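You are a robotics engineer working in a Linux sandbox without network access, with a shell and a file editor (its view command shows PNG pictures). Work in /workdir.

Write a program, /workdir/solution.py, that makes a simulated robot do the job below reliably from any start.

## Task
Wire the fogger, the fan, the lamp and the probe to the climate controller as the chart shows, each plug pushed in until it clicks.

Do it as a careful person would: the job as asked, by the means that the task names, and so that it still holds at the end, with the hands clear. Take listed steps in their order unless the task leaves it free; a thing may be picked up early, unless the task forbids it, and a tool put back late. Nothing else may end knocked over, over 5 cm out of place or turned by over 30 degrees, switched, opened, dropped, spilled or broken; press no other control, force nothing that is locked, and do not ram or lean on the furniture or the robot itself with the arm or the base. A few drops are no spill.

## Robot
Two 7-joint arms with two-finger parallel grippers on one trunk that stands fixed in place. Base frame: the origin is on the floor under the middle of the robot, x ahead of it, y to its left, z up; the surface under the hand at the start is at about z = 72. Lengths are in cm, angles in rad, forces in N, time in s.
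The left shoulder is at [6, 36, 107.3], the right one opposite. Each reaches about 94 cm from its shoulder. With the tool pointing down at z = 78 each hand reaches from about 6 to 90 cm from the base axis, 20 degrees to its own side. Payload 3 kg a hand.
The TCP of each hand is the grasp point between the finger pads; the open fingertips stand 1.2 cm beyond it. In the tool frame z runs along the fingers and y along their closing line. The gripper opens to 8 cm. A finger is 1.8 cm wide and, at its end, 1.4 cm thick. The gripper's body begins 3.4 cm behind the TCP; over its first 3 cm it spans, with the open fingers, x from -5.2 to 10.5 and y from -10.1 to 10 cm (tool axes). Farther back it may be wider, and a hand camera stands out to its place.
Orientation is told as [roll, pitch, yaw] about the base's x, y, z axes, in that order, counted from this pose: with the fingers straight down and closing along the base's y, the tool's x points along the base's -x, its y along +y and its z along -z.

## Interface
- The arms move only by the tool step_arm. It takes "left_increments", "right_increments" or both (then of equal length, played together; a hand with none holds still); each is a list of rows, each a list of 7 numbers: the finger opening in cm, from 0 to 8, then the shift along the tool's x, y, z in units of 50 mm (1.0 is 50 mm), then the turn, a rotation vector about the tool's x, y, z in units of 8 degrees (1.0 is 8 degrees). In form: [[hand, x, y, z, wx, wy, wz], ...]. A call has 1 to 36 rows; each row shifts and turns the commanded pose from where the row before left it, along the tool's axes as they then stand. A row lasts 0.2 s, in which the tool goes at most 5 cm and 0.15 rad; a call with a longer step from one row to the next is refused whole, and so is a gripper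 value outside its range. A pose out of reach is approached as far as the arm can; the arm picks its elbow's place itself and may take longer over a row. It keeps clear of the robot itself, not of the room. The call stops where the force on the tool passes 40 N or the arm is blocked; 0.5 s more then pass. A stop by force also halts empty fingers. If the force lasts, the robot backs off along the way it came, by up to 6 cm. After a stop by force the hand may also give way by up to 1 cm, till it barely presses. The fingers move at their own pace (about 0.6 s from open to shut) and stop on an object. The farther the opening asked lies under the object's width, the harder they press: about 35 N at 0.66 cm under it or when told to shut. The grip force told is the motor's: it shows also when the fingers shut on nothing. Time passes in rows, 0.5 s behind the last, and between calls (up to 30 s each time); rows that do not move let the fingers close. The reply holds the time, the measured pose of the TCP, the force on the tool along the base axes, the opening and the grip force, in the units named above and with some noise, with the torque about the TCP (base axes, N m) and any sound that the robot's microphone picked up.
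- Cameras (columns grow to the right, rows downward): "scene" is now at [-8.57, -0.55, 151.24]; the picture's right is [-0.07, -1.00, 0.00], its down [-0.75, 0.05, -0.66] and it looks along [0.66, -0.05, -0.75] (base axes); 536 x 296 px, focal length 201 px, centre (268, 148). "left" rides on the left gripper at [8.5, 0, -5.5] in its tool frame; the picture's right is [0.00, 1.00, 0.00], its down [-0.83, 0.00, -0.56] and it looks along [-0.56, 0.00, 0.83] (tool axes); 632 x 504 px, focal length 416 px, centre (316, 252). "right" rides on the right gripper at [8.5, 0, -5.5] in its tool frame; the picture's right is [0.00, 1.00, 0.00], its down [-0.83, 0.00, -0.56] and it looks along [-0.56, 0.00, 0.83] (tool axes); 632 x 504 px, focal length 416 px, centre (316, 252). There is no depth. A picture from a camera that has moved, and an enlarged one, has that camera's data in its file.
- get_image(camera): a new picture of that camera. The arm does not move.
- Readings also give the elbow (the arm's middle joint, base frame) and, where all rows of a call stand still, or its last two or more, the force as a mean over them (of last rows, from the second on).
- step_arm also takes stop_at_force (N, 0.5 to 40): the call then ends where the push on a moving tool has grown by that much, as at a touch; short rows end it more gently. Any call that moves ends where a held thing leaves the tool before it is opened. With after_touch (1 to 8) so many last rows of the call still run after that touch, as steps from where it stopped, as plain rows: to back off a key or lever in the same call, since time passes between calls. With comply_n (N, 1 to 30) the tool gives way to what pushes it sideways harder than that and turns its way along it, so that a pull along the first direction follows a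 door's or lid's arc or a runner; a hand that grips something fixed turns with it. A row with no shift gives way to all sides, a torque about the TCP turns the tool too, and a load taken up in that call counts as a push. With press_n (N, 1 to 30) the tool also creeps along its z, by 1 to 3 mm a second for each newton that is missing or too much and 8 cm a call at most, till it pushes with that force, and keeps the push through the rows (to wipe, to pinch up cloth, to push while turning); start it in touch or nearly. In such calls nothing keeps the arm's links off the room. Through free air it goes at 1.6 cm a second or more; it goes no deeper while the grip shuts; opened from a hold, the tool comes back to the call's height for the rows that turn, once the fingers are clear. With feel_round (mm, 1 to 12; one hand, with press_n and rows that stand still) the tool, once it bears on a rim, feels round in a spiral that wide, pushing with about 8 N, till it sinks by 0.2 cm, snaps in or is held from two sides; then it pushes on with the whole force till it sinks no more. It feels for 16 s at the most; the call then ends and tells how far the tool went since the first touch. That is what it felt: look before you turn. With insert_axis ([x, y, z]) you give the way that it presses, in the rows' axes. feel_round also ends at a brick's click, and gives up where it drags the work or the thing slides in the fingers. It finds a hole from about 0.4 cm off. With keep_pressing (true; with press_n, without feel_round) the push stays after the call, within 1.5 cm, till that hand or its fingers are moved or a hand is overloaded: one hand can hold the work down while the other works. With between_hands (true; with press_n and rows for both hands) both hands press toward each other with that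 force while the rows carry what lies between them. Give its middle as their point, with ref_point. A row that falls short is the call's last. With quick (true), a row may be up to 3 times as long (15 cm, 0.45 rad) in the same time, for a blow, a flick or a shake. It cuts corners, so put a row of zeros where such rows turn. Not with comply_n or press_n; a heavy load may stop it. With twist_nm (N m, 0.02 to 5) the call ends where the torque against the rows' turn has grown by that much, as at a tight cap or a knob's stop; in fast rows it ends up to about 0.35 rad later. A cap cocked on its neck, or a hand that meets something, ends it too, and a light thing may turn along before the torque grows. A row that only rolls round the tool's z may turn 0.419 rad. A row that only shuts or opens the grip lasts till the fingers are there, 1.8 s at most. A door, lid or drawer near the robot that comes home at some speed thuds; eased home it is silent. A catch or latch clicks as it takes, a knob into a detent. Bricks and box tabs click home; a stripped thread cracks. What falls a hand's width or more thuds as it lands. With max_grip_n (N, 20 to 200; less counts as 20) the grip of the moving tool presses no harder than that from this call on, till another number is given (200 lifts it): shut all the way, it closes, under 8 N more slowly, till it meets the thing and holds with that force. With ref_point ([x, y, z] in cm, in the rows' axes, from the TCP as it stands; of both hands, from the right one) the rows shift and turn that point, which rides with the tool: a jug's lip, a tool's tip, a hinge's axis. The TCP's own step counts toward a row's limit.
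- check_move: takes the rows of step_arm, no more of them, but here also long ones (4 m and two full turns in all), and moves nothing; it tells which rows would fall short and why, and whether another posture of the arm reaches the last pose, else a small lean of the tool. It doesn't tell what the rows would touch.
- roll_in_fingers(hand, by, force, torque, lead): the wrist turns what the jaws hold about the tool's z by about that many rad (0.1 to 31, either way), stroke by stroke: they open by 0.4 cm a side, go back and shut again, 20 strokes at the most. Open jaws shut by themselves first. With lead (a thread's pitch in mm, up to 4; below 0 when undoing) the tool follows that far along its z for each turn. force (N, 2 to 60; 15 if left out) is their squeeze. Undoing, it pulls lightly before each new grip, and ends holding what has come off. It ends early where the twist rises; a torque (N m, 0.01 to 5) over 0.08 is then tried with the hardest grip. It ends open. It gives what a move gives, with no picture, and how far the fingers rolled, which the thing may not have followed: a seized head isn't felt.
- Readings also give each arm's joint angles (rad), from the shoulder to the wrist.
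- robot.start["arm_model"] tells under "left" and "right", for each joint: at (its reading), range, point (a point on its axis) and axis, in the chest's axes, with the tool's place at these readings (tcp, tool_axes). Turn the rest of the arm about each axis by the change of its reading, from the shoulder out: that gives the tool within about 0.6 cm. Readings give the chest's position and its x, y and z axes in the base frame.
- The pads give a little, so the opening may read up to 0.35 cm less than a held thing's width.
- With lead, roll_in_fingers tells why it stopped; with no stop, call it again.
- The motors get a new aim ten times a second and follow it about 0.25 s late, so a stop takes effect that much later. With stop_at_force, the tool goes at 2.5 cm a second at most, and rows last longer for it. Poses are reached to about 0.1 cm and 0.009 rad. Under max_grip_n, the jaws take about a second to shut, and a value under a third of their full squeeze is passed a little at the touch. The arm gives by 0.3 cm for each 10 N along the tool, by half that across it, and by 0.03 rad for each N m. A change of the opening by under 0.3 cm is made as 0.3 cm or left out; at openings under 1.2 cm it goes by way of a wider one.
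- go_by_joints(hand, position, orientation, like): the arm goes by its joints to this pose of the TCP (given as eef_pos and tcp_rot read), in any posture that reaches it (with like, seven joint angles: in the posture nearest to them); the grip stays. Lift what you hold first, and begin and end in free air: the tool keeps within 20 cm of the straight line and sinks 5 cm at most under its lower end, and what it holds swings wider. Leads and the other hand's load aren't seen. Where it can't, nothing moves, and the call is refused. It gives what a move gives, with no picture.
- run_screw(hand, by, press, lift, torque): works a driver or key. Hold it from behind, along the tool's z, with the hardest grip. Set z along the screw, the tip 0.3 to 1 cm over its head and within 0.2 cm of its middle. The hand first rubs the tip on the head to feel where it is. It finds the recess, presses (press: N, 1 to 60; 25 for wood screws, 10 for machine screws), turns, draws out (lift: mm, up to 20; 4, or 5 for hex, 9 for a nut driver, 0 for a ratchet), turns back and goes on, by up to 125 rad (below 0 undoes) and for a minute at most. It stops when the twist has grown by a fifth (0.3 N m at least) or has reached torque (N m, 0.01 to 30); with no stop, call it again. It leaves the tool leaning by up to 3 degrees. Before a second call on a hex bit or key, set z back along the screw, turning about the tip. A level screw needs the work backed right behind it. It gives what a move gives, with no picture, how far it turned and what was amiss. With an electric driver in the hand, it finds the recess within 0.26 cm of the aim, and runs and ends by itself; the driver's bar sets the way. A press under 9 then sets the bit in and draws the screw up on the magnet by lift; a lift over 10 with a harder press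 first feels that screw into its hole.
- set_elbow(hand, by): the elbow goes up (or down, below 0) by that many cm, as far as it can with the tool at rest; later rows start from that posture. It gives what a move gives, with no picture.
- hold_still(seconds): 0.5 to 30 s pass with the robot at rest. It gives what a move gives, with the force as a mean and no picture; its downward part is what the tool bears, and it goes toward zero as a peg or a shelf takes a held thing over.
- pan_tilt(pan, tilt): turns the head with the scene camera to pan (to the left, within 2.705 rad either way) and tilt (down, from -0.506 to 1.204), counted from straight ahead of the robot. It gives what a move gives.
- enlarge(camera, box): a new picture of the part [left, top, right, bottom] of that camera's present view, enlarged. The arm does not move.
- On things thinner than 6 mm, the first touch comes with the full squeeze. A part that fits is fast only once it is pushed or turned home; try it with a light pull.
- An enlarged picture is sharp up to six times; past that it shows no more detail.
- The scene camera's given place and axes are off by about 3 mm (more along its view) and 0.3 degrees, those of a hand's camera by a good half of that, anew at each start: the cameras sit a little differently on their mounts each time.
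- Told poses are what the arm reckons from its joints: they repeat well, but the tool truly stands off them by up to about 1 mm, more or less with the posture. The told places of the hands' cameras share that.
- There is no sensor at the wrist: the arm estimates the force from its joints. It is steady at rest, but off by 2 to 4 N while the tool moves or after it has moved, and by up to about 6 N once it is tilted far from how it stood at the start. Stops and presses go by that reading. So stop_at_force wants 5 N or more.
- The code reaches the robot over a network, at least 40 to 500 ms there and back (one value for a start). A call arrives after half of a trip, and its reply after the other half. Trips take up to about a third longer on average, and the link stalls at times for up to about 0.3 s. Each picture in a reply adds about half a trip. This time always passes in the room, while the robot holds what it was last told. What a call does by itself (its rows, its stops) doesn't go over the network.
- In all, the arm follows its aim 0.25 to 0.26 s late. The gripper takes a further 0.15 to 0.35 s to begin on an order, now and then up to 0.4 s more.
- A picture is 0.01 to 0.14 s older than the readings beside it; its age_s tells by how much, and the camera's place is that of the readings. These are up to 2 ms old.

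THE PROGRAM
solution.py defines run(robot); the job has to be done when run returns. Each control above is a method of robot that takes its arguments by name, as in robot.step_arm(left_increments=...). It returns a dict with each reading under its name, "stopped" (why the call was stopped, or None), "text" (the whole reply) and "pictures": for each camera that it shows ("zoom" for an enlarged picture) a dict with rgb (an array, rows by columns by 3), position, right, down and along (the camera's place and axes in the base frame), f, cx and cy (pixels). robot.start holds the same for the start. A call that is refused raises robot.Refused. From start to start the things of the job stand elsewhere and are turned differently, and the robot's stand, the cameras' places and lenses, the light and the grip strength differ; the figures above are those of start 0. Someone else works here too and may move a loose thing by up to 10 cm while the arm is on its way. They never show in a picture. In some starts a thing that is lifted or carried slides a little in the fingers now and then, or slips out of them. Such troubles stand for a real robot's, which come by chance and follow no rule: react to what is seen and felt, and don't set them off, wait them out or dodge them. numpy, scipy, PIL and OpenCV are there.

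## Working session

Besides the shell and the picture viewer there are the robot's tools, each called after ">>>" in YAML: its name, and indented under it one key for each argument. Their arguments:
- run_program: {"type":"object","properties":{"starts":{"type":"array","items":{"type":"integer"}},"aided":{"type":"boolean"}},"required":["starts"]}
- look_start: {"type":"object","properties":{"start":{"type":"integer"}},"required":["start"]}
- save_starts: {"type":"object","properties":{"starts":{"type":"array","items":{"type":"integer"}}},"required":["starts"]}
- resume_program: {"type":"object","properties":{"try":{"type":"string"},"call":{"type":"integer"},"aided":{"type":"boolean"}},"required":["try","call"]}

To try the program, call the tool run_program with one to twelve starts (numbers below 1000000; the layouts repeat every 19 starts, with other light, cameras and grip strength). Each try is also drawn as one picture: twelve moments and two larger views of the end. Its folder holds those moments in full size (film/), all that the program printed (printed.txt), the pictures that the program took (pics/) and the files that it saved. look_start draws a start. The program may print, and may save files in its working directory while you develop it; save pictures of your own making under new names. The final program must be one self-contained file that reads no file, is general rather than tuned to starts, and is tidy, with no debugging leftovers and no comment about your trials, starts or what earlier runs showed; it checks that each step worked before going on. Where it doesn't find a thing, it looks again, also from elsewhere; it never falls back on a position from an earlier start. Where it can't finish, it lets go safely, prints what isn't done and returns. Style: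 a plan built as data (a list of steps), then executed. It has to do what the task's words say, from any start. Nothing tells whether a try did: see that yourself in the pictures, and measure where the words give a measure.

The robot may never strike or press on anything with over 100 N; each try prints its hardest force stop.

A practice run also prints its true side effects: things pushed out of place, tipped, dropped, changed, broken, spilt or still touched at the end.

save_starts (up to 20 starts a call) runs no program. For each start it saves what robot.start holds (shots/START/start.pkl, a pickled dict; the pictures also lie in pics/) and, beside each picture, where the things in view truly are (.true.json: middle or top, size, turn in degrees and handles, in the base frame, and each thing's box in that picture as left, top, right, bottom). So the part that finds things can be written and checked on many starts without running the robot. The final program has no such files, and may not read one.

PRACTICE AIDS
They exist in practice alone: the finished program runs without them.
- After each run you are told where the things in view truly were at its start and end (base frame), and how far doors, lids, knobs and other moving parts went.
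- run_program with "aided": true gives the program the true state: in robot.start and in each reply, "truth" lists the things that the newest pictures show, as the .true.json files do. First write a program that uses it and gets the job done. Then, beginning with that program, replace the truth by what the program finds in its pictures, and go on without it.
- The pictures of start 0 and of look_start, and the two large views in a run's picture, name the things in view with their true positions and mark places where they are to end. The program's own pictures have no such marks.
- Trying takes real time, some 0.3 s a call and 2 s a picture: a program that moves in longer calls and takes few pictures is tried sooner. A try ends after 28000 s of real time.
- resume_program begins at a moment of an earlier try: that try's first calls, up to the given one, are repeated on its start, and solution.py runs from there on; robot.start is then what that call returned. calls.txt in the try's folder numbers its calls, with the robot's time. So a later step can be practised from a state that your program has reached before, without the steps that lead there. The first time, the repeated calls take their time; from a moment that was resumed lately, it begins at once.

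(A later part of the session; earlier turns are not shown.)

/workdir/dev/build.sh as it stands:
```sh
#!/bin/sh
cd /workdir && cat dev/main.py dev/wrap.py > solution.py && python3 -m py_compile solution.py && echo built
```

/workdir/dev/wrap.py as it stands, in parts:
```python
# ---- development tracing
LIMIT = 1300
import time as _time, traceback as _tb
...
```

```bash
cd /workdir && sed -n 860,1363p dev/main.py
```

```text
        def look_closely(hand):
            note(hand, self.overlook(hand))
            self.travel(hand, CLOSE_UP[hand])
            note(hand, rig.look(hand))
            self.withdraw(hand)

        for hand in ("right", "left"):
            note(hand, rig.look(hand))
            self.travel(hand, PARKED[hand])
            self.postures[hand] = rig.joints(hand)
        for hand in ("right", "left"):
            self.attempt(hand, look_closely, hand)
        row, rig.mounts = fit_mounts(sightings)
        rig.shift_bench(*row)

    def overlook(self, hand, shift=(0, 0, 0)):
        """Park the other hand and look down on this hand's half of the table."""
        for other in SIDE:
            if other != hand and not self.rig.is_at(other, PARKED[other]):
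                self.rig.move(other, PARKED[other], step=4.0)
        self.rig.openings[hand] = 8.0
        self.rig.move(hand, shifted(LOOKOUT[hand], shift), step=4.0)
        return self.rig.look(hand)

    def survey(self, hand, shift=(0, 0, 0)):
        view = self.overlook(hand, shift)
        plugs = [plug for colour in view.masks for plug in lying_plugs(view, colour)
                 if not any(end.colour == colour and np.linalg.norm(
                     view.at_height(view.project(end.home.middle), HALF_WIDTH) - plug.middle) < 2.5
                            for end in self.seated)]
        for end in self.seated:
            if end.hand == hand and any(plug.colour == end.colour and plug.quality > 0.55 for plug in plugs):
                end.seated = plug_at_socket(view, end) is not None
        self.table = Table(plugs, Table.cords_in(view), self.seated)
        return view

    def on_table(self, end):
        """The clearest plug of the end's colour, with a leaning to its hand's side."""
        return max((plug for plug in self.table.plugs if plug.colour == end.colour),
                   key=lambda plug: plug.quality + 0.012 * SIDE[end.hand] * plug.middle[1], default=None)

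    def locate(self, end):
        """The plug, lying on the table or hanging in its socket."""
        side, found = SIDE[end.hand], []
        for x, y, z in ((0, 0, 0), (6, -6, -8), (-5, 12, 0), (-10, -6, 0), (7, 6, -10), (0, -12, 4)):
            view = self.survey(end.hand, (x, side * y, z))
            plug = plug_at_socket(view, end) or self.on_table(end)
            if plug:
                found.append((plug, self.table))
                if plug.quality > 0.55:
                    break
        if not found:
            raise Setback(f"{end} is not to be seen")
        plug, self.table = max(found, key=lambda pair: pair[0].quality)
        return plug

    def measure_held(self, hand, view):
        """Renew the pose of the held plug in the tool's axes, and return the plug as it is seen."""
        rig = self.rig
        if rig.width(hand) < 0.9:
            raise Setback("the plug has slipped out")
        pose = rig.pose(hand)
        guess = self.held[hand].carried(pose[:3], tool_axes(pose))
        plug = held_plug(rig.look_at(hand, view, guess.middle, 2.7), guess)
        if plug.quality < 0.4:
            raise Setback("the plug is not to be seen in the fingers")
        self.held[hand] = plug.relative(pose[:3], tool_axes(pose))
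        return plug

    def is_home(self, end, view):
        """Whether the plug sits against its socket's face."""
        plug = plug_at_socket(self.rig.look_at(end.hand, view, end.home.middle, 3.5), end)
        return plug is not None and plug.middle[0] > end.home.middle[0] - 0.55

    # -- moving

    def way_to(self, hand, goal):
        """Waypoints of the lowest way to a pose that is clear of the devices and within reach."""
        rig, start = self.rig, self.rig.pose(hand)
        opening = rig.width(hand) if self.held[hand] else rig.openings[hand]
        routes = [[goal]]
        for rise, back in ((0, 4), (0, 8), (6, 0), (6, 6), (14, 0), (20, 0)):
            z = max(start[2], goal[2], min(start[2], goal[2]) + rise)
            routes.append([np.r_[min(pose[0], max(start[0], goal[0]) - back), pose[1], z, pose[3:]]
                           for pose in (start, goal)] + [goal])
        for route in routes:
            poses = rig.route(hand, route, 0.8, 3.0)[1:]
            clear = all(self.table.admits(pose, opening, self.table.fixed) for pose in poses)
            if clear and rig.can_reach(hand, *route):
                return route
        raise Setback(f"there is no clear way for the {hand} hand")

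    def travel(self, hand, goal):
        self.rig.move(hand, *self.way_to(hand, goal))

    def carry(self, end, goal):
        """Take the held plug to a pose; if a cord holds it back, return the way it came."""
        rig, hand = self.rig, end.hand
        route = self.way_to(hand, goal)
        poses = [rig.pose(hand), *rig.route(hand, route, 2.0)]
        if rig.move(hand, *route, step=1.8, touch=SNAG_FORCE):
            passed = np.abs(np.array(poses) - rig.pose(hand)).sum(1).argmin()
            rig.move(hand, *poses[max(passed - 1, 0)::-1], step=2.1)
            end.snagged = True
            raise Setback(f"a cord holds back {end}")

    def withdraw(self, hand):
        """Take the empty hand up to its lookout and the arm back to its first posture."""
        self.disengage(hand)
        self.travel(hand, LOOKOUT[hand])
        self.unwind(hand)

    def disengage(self, hand):
        """Rise out of the cords' reach; where one hangs on the fingers, slacken it and open wider."""
        rig = self.rig
        for _ in range(4):
            if self.rise(hand):
                return
            pose = rig.pose(hand)
            slack = np.r_[pose[0] + 2.5, pose[1], max(pose[2] - 2, 3.2), pose[3:]]
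            if not self.table.admits(slack, rig.width(hand) + 1.5, self.table.fixed):
                slack[0] = pose[0]
            rig.move(hand, slack, step=1.0, touch=7)
            if self.table.admits(rig.pose(hand), rig.width(hand) + 1.5, self.table.fixed):
                rig.grip(hand, min(8.0, rig.width(hand) + 1.5))
        raise Setback(f"a cord hangs on the {hand} hand")

    def rise(self, hand):
        """Go gently through the low part of the way to the lookout.  False if the hand is held back."""
        rig, pose = self.rig, self.rig.pose(hand)
        if pose[2] < 8.5 and rig.move(hand, shifted(pose, UP * (9 - pose[2])), step=1.5, touch=SNAG_FORCE):
            return False
        low = [pose for pose in rig.route(hand, self.way_to(hand, LOOKOUT[hand]), 1.8, 6.0) if pose[2] < 21]
        return not (low and rig.move(hand, *low, step=2.5, touch=SNAG_FORCE))

    def stroke(self, hand, shift, force):
        """Draw the fingertips over the table; if a cord comes taut round them, go back a little."""
        rig, start = self.rig, self.rig.pose(hand)
        if rig.move(hand, shifted(start, shift), step=0.5, touch=force):
            made = rig.pose(hand)[:3] - start[:3]
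            rig.move(hand, shifted(start, made * (1 - 2.5 / max(np.linalg.norm(made), 2.5))), step=0.5, touch=force)
        self.withdraw(hand)

    def unwind(self, hand):
        if abs(self.rig.joints(hand)[2] - self.postures[hand][2]) > 0.3:
            self.rig.go_by_joints(hand, LOOKOUT[hand], self.postures[hand])

    def recover(self, hand):
        """Lay down whatever the hand holds and clear it, as far as each step can be done."""
        for step in (self.check_hold, self.back_off, self.lower, self.release, self.withdraw, self.escape):
            try:
                step(hand)
            except Setback as setback:
                print("While recovering:", setback)

    def check_hold(self, hand):
        if self.held[hand]:
            self.rig.grip(hand, 0.0)
            if self.rig.width(hand) < 0.9:
                self.release(hand)

    def back_off(self, hand):
        pose = self.rig.pose(hand)
        if self.held[hand] and abs(pose[3]) < 25 and pose[0] > -9 and pose[2] > 3.5:
            self.rig.move(hand, shifted(pose, [-9 - pose[0], 0, 0]), step=1.0, touch=SNAG_FORCE)

    def lower(self, hand):
        pose = self.rig.pose(hand)
        if self.held[hand]:
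            low = np.r_[pose[:2], tip_depth(pose[5]) + 0.3, pose[3], 0, pose[5]]
            if self.table.admits(low, self.rig.width(hand) + 1.2, self.table.fixed):
                self.rig.move(hand, low, step=1.0, touch=6)

    def release(self, hand):
        if self.held[hand]:
            self.held[hand] = None
            self.rig.grip(hand, min(8.0, max(self.rig.width(hand), 1.4) + 1.2))

    def escape(self, hand):
        """Where no planned way led to the lookout, go straight up and then by the joints."""
        rig, pose = self.rig, self.rig.pose(hand)
        if not rig.is_at(hand, LOOKOUT[hand]):
            if pose[2] < 22:
                rig.move(hand, np.r_[min(pose[0], -12), pose[1], 22, pose[3:]], step=1.5)
            rig.go_by_joints(hand, LOOKOUT[hand], self.postures[hand])

    def rolls(self, hand, point):
        """Rolls that keep the wrist off its stop and the elbow in, for a hand that faces the row."""
        side = SIDE[hand]
        out = side * self.rig.in_base(point)[1]
        return side * np.array((0, 8) if out < 22 else (15, 8, 0) if out < 43 else (0, -8, 8, -15))

    # -- handling plugs

    def hover(self, end, plug, grasp):
        """Go over a lying plug; returns the view from there and the plug as it shows in it."""
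        self.rig.openings[end.hand] = grasp.opening
        self.travel(end.hand, shifted(grasp.pose, UP * 7))
        view = self.rig.look(end.hand)
        for seen in lying_plugs(view, end.colour):
            if np.linalg.norm(seen.middle - plug.middle) < 2.5:
                return view, seen
        if likeness(view, end.colour, plug.middle, plug.axes) > 0.45:
            return view, plug
        raise Setback(f"{end} is no longer where it was")

    def pick(self, end, plug, seen, grasp):
        """Take a lying plug, with a grasp planned for it and fitted to how it is now seen, and lift it."""
        rig, hand = self.rig, end.hand
        end.tried.append(grasp.pose)
        pose = shifted(grasp.pose, (seen.middle - plug.middle) * [1, 1, 0])
        pose[3] += np.clip(wrap(seen.heading - plug.heading), -5, 5) * grasp.straight
        if rig.move(hand, shifted(pose, UP * 3), pose, step=0.5, touch=6) and rig.pose(hand)[2] > pose[2] + 0.5:
            end.snagged = True
            raise Setback(f"the fingers met something beside {end}")
        pose = rig.pose(hand)
        self.held[hand] = seen.relative(pose[:3], tool_axes(pose))
        rig.grip(hand, 0.0)
        if rig.width(hand) < 1.6:
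            along = np.sign(seen.axes[:, 0] @ ahead(pose[3])) * ahead(pose[3])
            middle = pose[:3] * [1, 1, 0] + along * ((seen.middle - pose[:3]) @ along) + UP * seen.middle[2]
            aligned = Plug(end.colour, middle, turn(np.degrees(np.arctan2(along[1], along[0]))))
            self.held[hand] = aligned.relative(pose[:3], tool_axes(pose))
        if not 1.0 < rig.width(hand) < 4.3:
            raise Setback(f"the fingers missed {end}")
        if (grasp.straight and rig.width(hand) > 1.6) or rig.move(hand, shifted(pose, UP * 4.5), touch=SNAG_FORCE):
            end.snagged = True
            raise Setback(f"a cord is caught with {end}")
        view = rig.look(hand)
        if lead_across(view, self.measure_held(hand, view), -1.1, 0.45) and end.sweeps_left:
            end.snagged, end.sweeps_left = True, end.sweeps_left - 1
            raise Setback(f"a cord runs over {end} between the fingers")

    def fit_to_plug_in(self, hand):
        """Whether the plug sits squarely in the fingers and stands out far enough."""
        plug = self.held[hand].carried(np.zeros(3), turn(0, 0, PLUGGING_TILT) @ FLIP)
        skew, _, tilt = angles(plug.axes)
        return (self.rig.width(hand) < 1.55 and abs(skew) < 7 and abs(tilt) < 8
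                and 1.85 < plug.along(HALF_LENGTH)[0] < 3.4 and plug.middle[2] > -1.75)

    def tether(self, end):
        """The point that the lead's other end is fixed to and how far the plug may go from it."""
        others = [other for other in self.ends if other.colour == end.colour and other is not end]
        if not others:  # kinks and other leads take up some of the cord
            return PROBE_OUTLET, PROBE_TETHER - 4 * bool(self.seated or end.laid_at)
        if others[0].seated:
            y = SOCKET_Y[others[0].socket]
            return np.array([-4.0, y]), abs(y - SOCKET_Y[end.socket]) + 6
        return None

    def lay_down(self, end, plug):
        """Lay the held plug in the open, in line with its cord, and let go."""
        rig, hand, side, tether = self.rig, end.hand, SIDE[end.hand], self.tether(end)
        pose = rig.pose(hand)
        held = self.held[hand].carried(np.zeros(3), tool_axes(pose))
        opening = min(8.0, rig.width(hand) + 1.3)
        rest = Table([other for other in self.table.plugs if other is not plug], None, self.seated)
        earlier = [other for other in self.due_before(end) if other.hand == hand == "left"]
        for spot, bend in product(free_places(self.table, end, plug, tether, earlier)[:200], (0, 20, 40, 60)):
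            x, y = spot - tether[0] if tether else (0, side)
            swing = wrap(np.degrees(np.arctan2(y, x)) - side * bend - held.heading)
            heading = side * np.clip(100 + wrap(side * (pose[3] + swing) - 100), 20, 165 if pose[5] > 25 else 210)
            laid = held.carried(np.zeros(3), turn(heading - pose[3]))
            goal = np.r_[spot - laid.middle[:2], max(HALF_WIDTH - laid.middle[2], tip_depth(pose[5]) + 0.1),
                         heading, 0, pose[5]]
            skews = () if earlier and spot[1] > BESIDE_Y else (-10, 0, 10)
            regrasps = [tips_at(spot + [1.2, 0], laid.heading + skew, PLUGGING_TILT, 0.12) for skew in skews]
            if rest.admits(goal, opening) and all(rest.admits(regrasp, 2.5, rest.fixed) for regrasp in regrasps) \
                    and rig.can_reach(hand, shifted(goal, UP * 4), goal):
                break
        else:
            raise Setback(f"there is no room to lay down {end}")
        end.laid_at.append(spot)
        self.carry(end, shifted(goal, UP * 4))
        rig.move(hand, shifted(goal, UP * 1.2), step=1.0)
        rig.move(hand, goal, step=0.5, touch=6)
        self.held[hand] = None
        rig.grip(hand, opening)
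        self.withdraw(hand)

    def rake(self, end, plug):
        """Draw a plug away from the faces with shut fingertips.  False if no stroke is to be had."""
        rig, hand = self.rig, end.hand
        strokes = rakes(self.table, plug, lambda point: self.rolls(hand, point)[0])
        for pose, pull in sorted(strokes, key=lambda stroke: end.tries_at(stroke[0]))[:12]:
            above, drawn = shifted(pose, UP * 3), shifted(pose, [-pull, 0, 0])
            if rig.can_reach(hand, shifted(above, [-4, 0, 3]), above, pose, drawn):
                break
        else:
            return False
        end.rakes_done += 1
        end.tried.append(pose.copy())
        rig.openings[hand] = 0.0
        self.travel(hand, shifted(above, [-2, 0, 0]))
        rig.move(hand, above, step=0.5, touch=6)
        pose[0] = min(pose[0], rig.pose(hand)[0])
        rig.move(hand, pose, step=0.5, touch=5)
        self.stroke(hand, [-pull, 0, 0], SNAG_FORCE)
        return True

    def sweep(self, end, plug, colour):
        """Push another lead's cord off the plug.  False if no stroke is to be had."""
        rig, hand = self.rig, end.hand
        plugged = any(other.colour == colour for other in self.seated)
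        for start, stop in sweeps(self.table, plug, colour, hand, inward=plugged)[:12]:
            if rig.can_reach(hand, shifted(start, UP * 7), start, stop):
                end.snagged, end.sweeps_left = False, end.sweeps_left - 1
                rig.openings[hand] = 0.0
                self.travel(hand, shifted(start, UP * 7))
                rig.move(hand, start, step=0.5, touch=5)
                self.stroke(hand, (stop - start)[:3], 7)
                return True
        return False

    def best_grasp(self, end, plug):
        options = grasps(self.table, plug, end.hand)
        for grasp in sorted(options, key=lambda option: option.cost + 2.5 * end.tries_at(option.pose))[:10]:
            if self.rig.can_reach(end.hand, shifted(grasp.pose, UP * 7), grasp.pose):
                return grasp
        return None

    def get_hold(self, end, plug):
        """Take the plug, or else make it easier to take.  True if it is held."""
        for _ in range(3):
            grasp = self.best_grasp(end, plug)
            awkward = grasp is None or end.tries_at(grasp.pose) > 1 or (grasp.skew > 50 and end.rakes_done < 2)
            if awkward and self.rake(end, plug):
                return False
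            if grasp is None:
                raise Setback(f"{end} cannot be got at")
            view, seen = self.hover(end, plug, grasp)
            across = lead_across(view, seen, SLEEVE_END, 1.5 if end.snagged else 0.45)
            if across and end.sweeps_left and self.sweep(end, seen, across):
                return False
            if np.linalg.norm(seen.middle - plug.middle) < 0.8 and abs(wrap(seen.heading - plug.heading)) < 15:
                self.pick(end, plug, seen, grasp)
                return True
            plug.middle, plug.axes = seen.middle, seen.axes
            self.table = Table(self.table.plugs, self.table.cords, self.seated)
        raise Setback(f"it is not clear how {end} lies")

    def in_the_way(self, end, plug):
        """Whether the leads that go in before this plug would cover it or bar the hand from it."""
        earlier, (x, y, _) = self.ends[:self.ends.index(end)], plug.middle
        for colour in {other.colour for other in self.due_before(end)} - {end.colour}:
            ys = [SOCKET_Y[other.socket] for other in earlier if other.colour == colour]
            cord = Table.places(self.table.cords[colour])
            farther_out = ((cord[:, 0] < x) & (np.abs(cord[:, 1] - y) < 1)).any()
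            drawn_across = end.hand == "left" and y < max(ys) - 7 and farther_out
            if drawn_across or (x > -14.5 and min(ys) - 4 < y < max(ys) + 4):
                return True
        later = Table([plug], self.table.cords, earlier)
        return not any(grasp.cost < 7 for grasp in grasps(later, plug, end.hand))

    def make_room(self, hand):
        """Move the plugs that lie close to the devices into the open, the outermost first."""
        tries = {end: 4 for end in self.ends if end.hand == hand and not end.seated}
        for _ in range(14):
            if any(tries.values()):
                self.attempt(hand, self.move_next_out, hand, tries)

    def move_next_out(self, hand, tries):
        self.survey(hand)
        lying = [(end, self.on_table(end)) for end in tries if tries[end]]
        lying = [(end, plug) for end, plug in lying if plug and self.in_the_way(end, plug)]
        if not lying:
            return tries.clear()
        end, plug = min(lying, key=lambda pair: pair[1].middle[0])
        tries[end] -= 1
        if self.get_hold(end, plug):
            self.lay_down(end, plug)

    def plugging_pose(self, end, gap, roll):
        """The hand's pose that puts the held pin in line with the socket, its tip a gap before it."""
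        held = self.held[end.hand]
        skew, _, tilt = angles(turn(0, 0, PLUGGING_TILT) @ FLIP @ held.axes)
        pose = np.array([0, 0, 0, -skew, roll, PLUGGING_TILT + np.clip(NOSE_UP - tilt, -3, 6)])
        return shifted(pose, end.mouth - [gap, 0, 0] - tool_axes(pose) @ held.tip)

    def choose_roll(self, end):
        """The pin is round, so the hand may roll about it."""
        for roll in self.rolls(end.hand, end.mouth):
            stand, near, home = (self.plugging_pose(end, gap, roll) for gap in (4.0, 0.5, -1.5))
            if self.rig.can_reach(end.hand, shifted(stand, UP * 2), near, home):
                return roll
        raise Setback(f"the {end.socket} socket is out of reach")

    def plug_in(self, end, plug):
        """Carry the held plug to its socket and push it in till it clicks."""
        rig, hand = self.rig, end.hand
        roll = self.choose_roll(end)
        for spiral in (3, 6):
            stand = shifted(self.plugging_pose(end, 4.0, roll), UP * 2)
            self.carry(end, stand)
            view = rig.look(hand)
            ring, quality = fit_ring(rig.look_at(hand, view, end.mouth, 1.8), end.mouth)
            if quality > 0.5 and np.linalg.norm(ring - [0, SOCKET_Y[end.socket], SOCKET_Z]) < 1.5:
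                end.mouth = ring
            self.measure_held(hand, view)
            if not self.fit_to_plug_in(hand):
                break
            near = self.plugging_pose(end, 0.45, roll)
            rig.move(hand, shifted(near, [-1, 0, 0]), near, step=1.0)
            rig.settle(hand, near)
            if rig.feel_in(hand, 25, spiral) or (rig.pose(hand)[0] > near[0] + 0.65 and self.work_in(end, near)):
                end.clicked = True
                return self.let_go(end)
            rig.move(hand, shifted(rig.pose(hand), [-3, 0, 0]), step=0.7)
        self.lay_down(end, plug)

    def work_in(self, end, pose, swing=5.5):
        """Free a pin that binds in its socket by rocking it about the pose under a firm push."""
        click = any(self.rig.rock_in(end.hand, 30, end.mouth, pose[3] + heading * swing, pose[5] + tilt * swing)
                    for heading, tilt in ((0, 0), (0, 1), (0, -1), (0.55, 0), (-0.55, 0)))
        self.rig.ease(end.hand)
        return click

    def let_go(self, end):
        """Leave a plug that is pushed in, and see that it stays."""
        rig, hand = self.rig, end.hand
        self.held[hand], end.seated = None, True
        rig.grip(hand, 2.6)
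        pose = rig.pose(hand)
        rig.move(hand, shifted(pose, [-1, 0, 2.5]), shifted(pose, [-4.5, 0, 7]), step=1.3)
        end.seated = self.is_home(end, rig.look(hand)) and end.clicked
        self.withdraw(hand)

    def push_home(self, end, plug):
        """Take a plug that hangs in its socket and push it the rest of the way."""
        rig, hand = self.rig, end.hand
        pose = tips_at(plug.along(-0.75), 0, PLUGGING_TILT, plug.middle[2] - HALF_WIDTH + 0.12)
        roll = turn(0, self.rolls(hand, end.mouth)[0])
        pose = np.r_[plug.middle + roll @ (pose[:3] - plug.middle), angles(roll @ turn(*pose[3:]))]
        rig.openings[hand] = 2.8
        self.travel(hand, shifted(pose, [-3, 0, 6]))
        rig.move(hand, shifted(pose, [-0.5, 0, 2]), step=1.0)
        rig.move(hand, pose, step=0.5, touch=6)
        self.held[hand] = plug.relative(pose[:3], tool_axes(pose))
        rig.grip(hand, 0.0)
        if rig.width(hand) < 1.0:
            raise Setback(f"the fingers missed {end}")
        end.clicked = self.work_in(end, pose, swing=1.5 if end.clicked else 5.5) or end.clicked
        if end.clicked:
            pose = rig.pose(hand)
            end.mouth[0] = min(end.mouth[0], self.held[hand].carried(pose[:3], tool_axes(pose)).along(HALF_LENGTH)[0])
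        self.let_go(end)

    def connect(self, end):
        """Plug in an end, after any earlier one that has come out again."""
        while True:
            due = [other for other in [*self.due_before(end), end] if other.attempts_left and not other.seated]
            if not due:
                return
            due[0].attempts_left -= 1
            self.attempt(due[0].hand, self.try_connecting, due[0])

    def try_connecting(self, end):
        plug = self.locate(end)
        if plug.middle[2] > SOCKET_Z / 2:
            return self.push_home(end, plug)
        end.clicked = False
        if self.get_hold(end, plug):
            (self.plug_in if self.fit_to_plug_in(end.hand) else self.lay_down)(end, plug)

    def inspect(self):
        """Look at every plug once more and put back any that has come out."""
        for rounds_left in (2, 1, 0):
            for hand in SIDE:
                self.attempt(hand, self.check_sockets, hand)
            if len(self.seated) == len(self.ends) or not rounds_left:
                return
            for end in self.ends:
                end.attempts_left = ATTEMPTS
                self.connect(end)

    def check_sockets(self, hand):
        unseen = [end for end in self.seated if end.hand == hand]
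        for x, y, z in ((8, 0, -8), (5, -3, -5), (4, 3, -14)):
            if unseen:
                y += np.mean([end.mouth[1] for end in unseen]) - LOOKOUT[hand][1]
                view = self.overlook(hand, (x, y, z))
                unseen = [end for end in unseen if not self.is_home(end, view)]
        for end in unseen:
            end.seated = False

    def attempt(self, hand, action, *arguments):
        try:
            action(*arguments)
        except Setback as setback:
            print("Trying again:", setback)
            self.recover(hand)


def run(robot):
    job = Job(robot)
    try:
        for step, *arguments in job.plan():
            step(*arguments)
    except Setback as setback:
        print("Giving up:", setback)
    for end in job.ends:
        if not end.seated:
            print(f"Not done: {end} is not plugged in.")
```

```bash
cd /workdir && sed -i 's/^LIMIT = 1300/LIMIT = 1800/' dev/wrap.py && sh dev/build.sh && cat tmp/tr.sh
```

```text
built
#!/bin/sh
# condensed trace: tr.sh RUNPREFIX
for d in /workdir/runs/$1*; do echo "== $d: $(tail -1 $d/printed.txt)"
grep "press_n\|^.\{12\}connect\|^.\{12\}inspect\|-> Grasp\| rake \| sweep \|lay_down\|push_home\|!! \|-> False\|Error\|go_b\|heard\|check:" $d/trace.txt | sed "s/ j \[[^]]*\]//; s/  */ /g; s/'//g; s/ or is held.*went since the first touch//; s/e commanded pose is now the measured one//; s/ -0 / 0 /g; s/press_n: //; s/feel_round/fr/" | uniq | cut -c1-${2:-170}; done
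```

>>> run_program:
  starts: [4027,4009,4011,4018,4020,4012,4010,4015,4016,4017]

```text
start 4027: the program ran to its end; ended at 610 s after 386 calls; force stops 1, the hardest at 40 N; side effects: none; picture: runs/023_start4027/film.png
truly, at the start (base frame, cm): blue lead middle [51.2, -1.0, 72.3]; blue plug middle [49.2, 27.3, 72.7], turned 5.0 degrees; blue plug middle [54.3, -29.2, 72.7], turned -174.0 degrees; yellow lead middle [57.5, -23.8, 72.2]; yellow plug middle [51.9, 7.6, 72.7], turned 1.0 degrees; yellow plug middle [63.1, -55.2, 72.7], turned -170.0 degrees; red lead middle [55.3, -7.2, 72.3]; red plug middle [62.1, 27.4, 72.7], turned -11.0 degrees; red plug middle [48.2, -41.8, 72.7], turned 168.0 degrees; green lead middle [65.0, 8.5, 72.4]; green plug middle [69.5, 28.6, 72.7], turned 5.0 degrees
truly, at the end (base frame, cm): blue lead middle [57.9, -6.3, 73.3]; blue plug middle [67.0, 15.5, 76.0], turned -89.0 degrees; blue plug middle [66.9, -26.9, 76.0], turned -91.0 degrees; yellow lead middle [57.5, -14.5, 73.6]; yellow plug middle [66.9, 10.5, 76.0], turned -89.0 degrees; yellow plug middle [67.0, -39.0, 76.0], turned -90.0 degrees; red lead middle [57.3, -21.4, 73.2]; red plug middle [67.0, 5.5, 76.0], turned -89.0 degrees; red plug middle [67.0, -50.9, 76.0], turned -91.0 degrees; green lead middle [61.2, 7.3, 73.0]; green plug middle [67.2, 20.5, 76.0], turned -90.0 degrees; wiring chart middle [90.1, -16.8, 90.3], turned -70.0 degrees
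Trying again: the left arm was stopped: stopped in row 2 (left hand): the force on the tool passed its limit at 40 N (the readings are from after the stop); the commanded pose is now the measured one
sim 608 s, real 827 s, 386 calls

start 4009: the program ran to its end; ended at 601 s after 412 calls; force stops 0; side effects: none; picture: runs/023_start4009/film.png
truly, at the start (base frame, cm): blue lead middle [53.8, 3.8, 72.2]; blue plug middle [50.8, 32.1, 72.7], turned 6.0 degrees; blue plug middle [56.6, -24.6, 72.7], turned -174.0 degrees; yellow lead middle [62.0, -4.5, 72.3]; yellow plug middle [66.5, 27.0, 72.7], turned -7.0 degrees; yellow plug middle [58.1, -36.2, 72.7], turned 172.0 degrees; red lead middle [65.6, 2.4, 72.2]; red plug middle [60.0, 37.3, 72.7], turned 5.0 degrees; red plug middle [70.7, -32.6, 72.7], turned -171.0 degrees; green lead middle [69.4, 13.7, 72.4]; green plug middle [72.5, 30.1, 72.7], turned -4.0 degrees
truly, at the end (base frame, cm): blue lead middle [62.7, 3.5, 73.5]; blue plug middle [71.9, 25.5, 76.0], turned -88.0 degrees; blue plug middle [72.0, -17.0, 76.0], turned -90.0 degrees; yellow lead middle [62.4, -4.3, 73.3]; yellow plug middle [72.0, 20.5, 76.0], turned -90.0 degrees; yellow plug middle [72.0, -29.0, 76.0], turned -90.0 degrees; red lead middle [62.4, -11.8, 73.4]; red plug middle [72.0, 15.5, 76.0], turned -90.0 degrees; red plug middle [71.9, -40.9, 76.1], turned -91.0 degrees; green lead middle [66.1, 16.1, 73.6]; green plug middle [72.2, 30.5, 76.0], turned -90.0 degrees
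sim 600 s, real 821 s, 412 calls

start 4011: the program ran to its end; ended at 807 s after 525 calls; force stops 0; side effects: none; picture: runs/023_start4011/film.png
truly, at the start (base frame, cm): blue lead middle [60.8, -0.8, 72.2]; blue plug middle [60.7, 27.7, 72.7], turned 0.0 degrees; blue plug middle [60.8, -29.3, 72.7], turned -180.0 degrees; yellow lead middle [63.6, -16.6, 72.3]; yellow plug middle [63.1, 15.4, 72.7], turned -2.0 degrees; yellow plug middle [65.2, -48.5, 72.7], turned -177.0 degrees; red lead middle [48.0, 1.6, 72.2]; red plug middle [42.6, 36.7, 72.7], turned 9.0 degrees; green lead middle [65.2, 12.3, 72.3]; green plug middle [65.8, 32.6, 72.7], turned 1.0 degrees
truly, at the end (base frame, cm): blue lead middle [58.4, -2.2, 73.3]; blue plug middle [67.0, 20.5, 76.0], turned -89.0 degrees; blue plug middle [66.9, -21.9, 75.9], turned -92.0 degrees; yellow lead middle [56.7, -9.0, 73.4]; yellow plug middle [67.0, 15.5, 76.0], turned -89.0 degrees; yellow plug middle [67.0, -33.9, 76.0], turned -91.0 degrees; red lead middle [56.6, -18.0, 73.4]; red plug middle [67.0, 10.5, 76.0], turned -89.0 degrees; red plug middle [67.0, -46.0, 76.0], turned -90.0 degrees; green lead middle [60.6, 10.6, 73.0]; green plug middle [67.2, 25.5, 76.0], turned -90.0 degrees
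sim 806 s, real 998 s, 525 calls

start 4018: the program ran to its end; ended at 478 s after 338 calls; force stops 0; side effects: none; picture: runs/023_start4018/film.png
truly, at the start (base frame, cm): blue lead middle [56.7, 6.2, 72.2]; blue plug middle [59.7, 34.5, 72.7], turned -8.0 degrees; blue plug middle [54.3, -22.2, 72.7], turned 176.0 degrees; yellow lead middle [46.0, 0.7, 72.2]; yellow plug middle [46.2, 32.7, 72.7], turned 0.0 degrees; yellow plug middle [45.9, -31.2, 72.7], turned 180.0 degrees; red lead middle [38.3, 15.2, 72.2]; red plug middle [44.9, 50.1, 72.7], turned -11.0 degrees; red plug middle [31.6, -19.6, 72.7], turned 169.0 degrees; green lead middle [60.8, 23.6, 72.4]; green plug middle [57.2, 37.8, 72.7], turned -23.0 degrees; wiring chart middle [88.0, 5.3, 90.3], turned -70.0 degrees
truly, at the end (base frame, cm): blue lead middle [52.3, 9.2, 73.4]; blue plug middle [61.9, 30.5, 76.0], turned -88.0 degrees; blue plug middle [61.9, -11.9, 76.0], turned -92.0 degrees; yellow lead middle [51.7, 0.7, 73.6]; yellow plug middle [61.9, 25.5, 76.0], turned -89.0 degrees; yellow plug middle [62.0, -23.9, 76.0], turned -91.0 degrees; red lead middle [51.6, -7.7, 73.4]; red plug middle [62.0, 20.5, 76.0], turned -90.0 degrees; red plug middle [62.0, -36.0, 76.0], turned -90.0 degrees; green lead middle [59.7, 22.3, 72.9]; green plug middle [62.2, 35.6, 76.0], turned -91.0 degrees
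sim 477 s, real 639 s, 338 calls

start 4020: the program ran to its end; ended at 760 s after 419 calls; force stops 0; side effects: none; picture: runs/023_start4020/film.png
truly, at the start (base frame, cm): blue lead middle [49.1, -4.6, 72.3]; blue plug middle [48.1, 23.8, 72.7], turned 6.0 degrees; blue plug middle [49.0, -33.1, 72.7], turned 179.0 degrees; yellow lead middle [57.2, -13.5, 72.2]; yellow plug middle [61.0, 18.2, 72.7], turned -14.0 degrees; yellow plug middle [55.3, -45.4, 72.7], turned 177.0 degrees; red lead middle [43.7, -1.1, 72.3]; red plug middle [51.5, 33.5, 72.7], turned -13.0 degrees; red plug middle [37.9, -36.1, 72.7], turned 173.0 degrees; green lead middle [60.6, 7.8, 72.4]; green plug middle [57.0, 21.6, 72.7], turned -4.0 degrees; wiring chart middle [88.8, -15.6, 90.3], turned -99.0 degrees
truly, at the end (base frame, cm): blue lead middle [52.4, -6.4, 73.5]; blue plug middle [61.9, 15.5, 76.0], turned -89.0 degrees; blue plug middle [62.0, -26.9, 76.0], turned -91.0 degrees; yellow lead middle [52.1, -13.6, 73.6]; yellow plug middle [61.9, 10.5, 76.0], turned -90.0 degrees; yellow plug middle [62.0, -39.0, 76.0], turned -91.0 degrees; red lead middle [51.8, -22.7, 73.4]; red plug middle [62.0, 5.5, 76.0], turned 176.0 degrees; red plug middle [62.0, -51.0, 76.0], turned -90.0 degrees; green lead middle [59.9, 7.8, 75.6]; green plug middle [62.2, 20.5, 76.0], turned -91.0 degrees; wiring chart middle [88.8, -15.6, 90.3], turned -99.0 degrees
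Trying again: a cord holds back the green plug for the PROBE socket
sim 757 s, real 955 s, 419 calls

start 4012: the program ran to its end; ended at 523 s after 312 calls; force stops 0; side effects: none; picture: runs/023_start4012/film.png
truly, at the start (base frame, cm): blue lead middle [49.5, 9.5, 72.2]; blue plug middle [51.4, 37.8, 72.7], turned -3.0 degrees; blue plug middle [47.5, -18.9, 72.7], turned 176.0 degrees; yellow lead middle [51.1, -3.3, 72.2]; yellow plug middle [53.8, 28.5, 72.7], turned -6.0 degrees; yellow plug middle [47.5, -35.0, 72.7], turned 174.0 degrees; red lead middle [51.9, -0.9, 72.4]; red plug middle [47.6, 34.2, 72.7], turned 3.0 degrees; red plug middle [54.5, -36.1, 72.7], turned -174.0 degrees; green lead middle [62.3, 16.8, 72.3]; green plug middle [65.5, 37.3, 72.7], turned -7.0 degrees; wiring chart middle [95.2, 1.0, 90.3], turned -86.0 degrees
truly, at the end (base frame, cm): blue lead middle [57.3, 4.1, 73.6]; blue plug middle [66.9, 25.5, 76.0], turned -89.0 degrees; blue plug middle [67.0, -16.9, 76.0], turned -91.0 degrees; yellow lead middle [56.5, -4.4, 73.5]; yellow plug middle [66.9, 20.4, 76.0], turned -88.0 degrees; yellow plug middle [67.0, -28.9, 76.0], turned -92.0 degrees; red lead middle [56.8, -12.4, 73.2]; red plug middle [66.9, 15.5, 76.0], turned -89.0 degrees; red plug middle [67.0, -40.9, 76.0], turned -91.0 degrees; green lead middle [60.2, 16.0, 73.1]; green plug middle [67.2, 30.5, 76.0], turned -90.0 degrees
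sim 521 s, real 672 s, 312 calls

start 4010: the program ran to its end; ended at 490 s after 343 calls; force stops 0; side effects: none; picture: runs/023_start4010/film.png
truly, at the start (base frame, cm): blue lead middle [42.4, 5.3, 72.2]; blue plug middle [43.6, 33.8, 72.7], turned -2.0 degrees; blue plug middle [41.2, -23.1, 72.7], turned 178.0 degrees; yellow lead middle [51.2, 0.1, 72.3]; yellow plug middle [47.6, 31.9, 72.7], turned 6.0 degrees; yellow plug middle [56.3, -31.3, 72.8], turned -163.0 degrees; red lead middle [54.5, -5.0, 72.2]; red plug middle [55.1, 30.4, 72.7], turned -1.0 degrees; red plug middle [53.8, -40.4, 72.7], turned -176.0 degrees; green lead middle [61.1, 19.8, 72.4]; green plug middle [60.4, 41.6, 72.7], turned 4.0 degrees; wiring chart middle [90.0, -2.8, 90.3], turned -74.0 degrees
truly, at the end (base frame, cm): blue lead middle [52.6, 3.5, 73.5]; blue plug middle [61.9, 25.5, 76.0], turned -88.0 degrees; blue plug middle [62.0, -16.9, 76.0], turned -91.0 degrees; yellow lead middle [51.9, -4.3, 73.4]; yellow plug middle [61.9, 20.5, 76.0], turned -89.0 degrees; yellow plug middle [62.0, -29.0, 76.0], turned -91.0 degrees; red lead middle [53.2, -11.4, 73.1]; red plug middle [62.0, 15.5, 76.0], turned -90.0 degrees; red plug middle [62.0, -41.0, 76.0], turned -91.0 degrees; green lead middle [55.8, 17.3, 73.2]; green plug middle [62.2, 30.5, 76.0], turned -90.0 degrees
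sim 489 s, real 657 s, 343 calls

start 4015: the program ran to its end; ended at 603 s after 425 calls; force stops 0; side effects: none; picture: runs/023_start4015/film.png
truly, at the start (base frame, cm): blue lead middle [54.7, -0.1, 72.3]; blue plug middle [48.5, 27.7, 72.7], turned 11.0 degrees; blue plug middle [60.2, -28.0, 72.7], turned -168.0 degrees; yellow lead middle [55.6, -10.7, 72.2]; yellow plug middle [58.8, 20.8, 72.7], turned 1.0 degrees; yellow plug middle [53.5, -42.4, 72.7], turned 178.0 degrees; red lead middle [44.2, 1.1, 72.2]; red plug middle [44.4, 36.6, 72.7], turned 0.0 degrees; red plug middle [44.0, -34.4, 72.7], turned 180.0 degrees; green lead middle [61.3, 19.4, 72.4]; green plug middle [61.4, 41.3, 72.7], turned 2.0 degrees; wiring chart middle [87.6, -5.7, 90.3], turned -79.0 degrees
truly, at the end (base frame, cm): blue lead middle [52.3, 4.0, 73.5]; blue plug middle [61.9, 25.4, 76.0], turned -87.0 degrees; blue plug middle [62.0, -17.0, 76.0], turned -90.0 degrees; yellow lead middle [51.6, -4.3, 73.5]; yellow plug middle [62.0, 20.5, 76.0], turned -90.0 degrees; yellow plug middle [61.9, -28.9, 76.0], turned -91.0 degrees; red lead middle [51.8, -12.7, 73.3]; red plug middle [62.0, 15.5, 76.0], turned -90.0 degrees; red plug middle [61.9, -41.0, 75.9], turned -91.0 degrees; green lead middle [55.7, 17.0, 73.1]; green plug middle [62.2, 30.5, 76.0], turned -90.0 degrees; wiring chart middle [87.6, -5.7, 90.3], turned -79.0 degrees
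sim 602 s, real 785 s, 425 calls

start 4016: the program ran to its end; ended at 426 s after 294 calls; force stops 0; side effects: none; picture: runs/023_start4016/film.png
truly, at the start (base frame, cm): blue lead middle [59.6, -1.7, 72.2]; blue plug middle [54.6, 26.4, 72.7], turned 9.0 degrees; blue plug middle [64.5, -29.7, 72.7], turned -170.0 degrees; yellow lead middle [56.9, -13.6, 72.3]; yellow plug middle [57.4, 18.4, 72.9], turned -5.0 degrees; yellow plug middle [57.7, -45.5, 72.7], turned -179.0 degrees; red lead middle [49.3, 2.3, 72.2]; red plug middle [55.4, 37.2, 72.7], turned -12.0 degrees; red plug middle [43.2, -32.7, 72.7], turned 170.0 degrees; green lead middle [71.1, 8.5, 72.3]; green plug middle [69.1, 29.7, 72.7], turned 6.0 degrees; wiring chart middle [99.4, -15.4, 90.3], turned -92.0 degrees
truly, at the end (base frame, cm): blue lead middle [62.6, -6.1, 73.5]; blue plug middle [72.0, 15.5, 76.0], turned -89.0 degrees; blue plug middle [72.0, -26.9, 76.0], turned -91.0 degrees; yellow lead middle [62.1, -14.1, 73.4]; yellow plug middle [71.9, 10.5, 76.0], turned -89.0 degrees; yellow plug middle [72.0, -39.0, 76.0], turned -90.0 degrees; red lead middle [62.2, -22.8, 73.4]; red plug middle [72.0, 5.5, 76.0], turned -89.0 degrees; red plug middle [72.0, -51.0, 76.0], turned -90.0 degrees; green lead middle [65.4, 6.3, 73.1]; green plug middle [72.2, 20.5, 76.0], turned -90.0 degrees; wiring chart middle [99.4, -15.4, 90.3], turned -92.0 degrees
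sim 424 s, real 564 s, 294 calls

start 4017: the program ran to its end; ended at 598 s after 378 calls; force stops 0; side effects: none; picture: runs/023_start4017/film.png
truly, at the start (base frame, cm): blue lead middle [56.5, -1.6, 72.2]; blue plug middle [57.8, 26.9, 72.7], turned -3.0 degrees; blue plug middle [56.8, -30.0, 72.7], turned -176.0 degrees; yellow lead middle [52.3, -20.3, 72.3]; yellow plug middle [57.3, -51.9, 72.7], turned -171.0 degrees; red lead middle [50.3, -1.5, 72.2]; red plug middle [50.6, -36.9, 72.7], turned -180.0 degrees; green lead middle [61.7, 10.7, 72.5]; green plug middle [61.3, 32.6, 72.7], turned -6.0 degrees; wiring chart middle [90.7, -10.4, 90.3], turned -97.0 degrees
truly, at the end (base frame, cm): blue lead middle [52.7, -6.1, 73.6]; blue plug middle [61.9, 15.5, 76.0], turned -89.0 degrees; blue plug middle [62.0, -27.0, 76.0], turned -91.0 degrees; yellow lead middle [52.4, -14.8, 73.6]; yellow plug middle [62.0, 10.5, 76.0], turned -89.0 degrees; yellow plug middle [62.0, -39.0, 76.0], turned -90.0 degrees; red lead middle [53.0, -21.2, 73.2]; red plug middle [62.0, 5.5, 76.0], turned -90.0 degrees; red plug middle [62.0, -50.9, 76.0], turned -91.0 degrees; green lead middle [56.0, 7.7, 73.3]; green plug middle [62.2, 20.5, 76.0], turned -90.0 degrees
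sim 596 s, real 830 s, 378 calls
```

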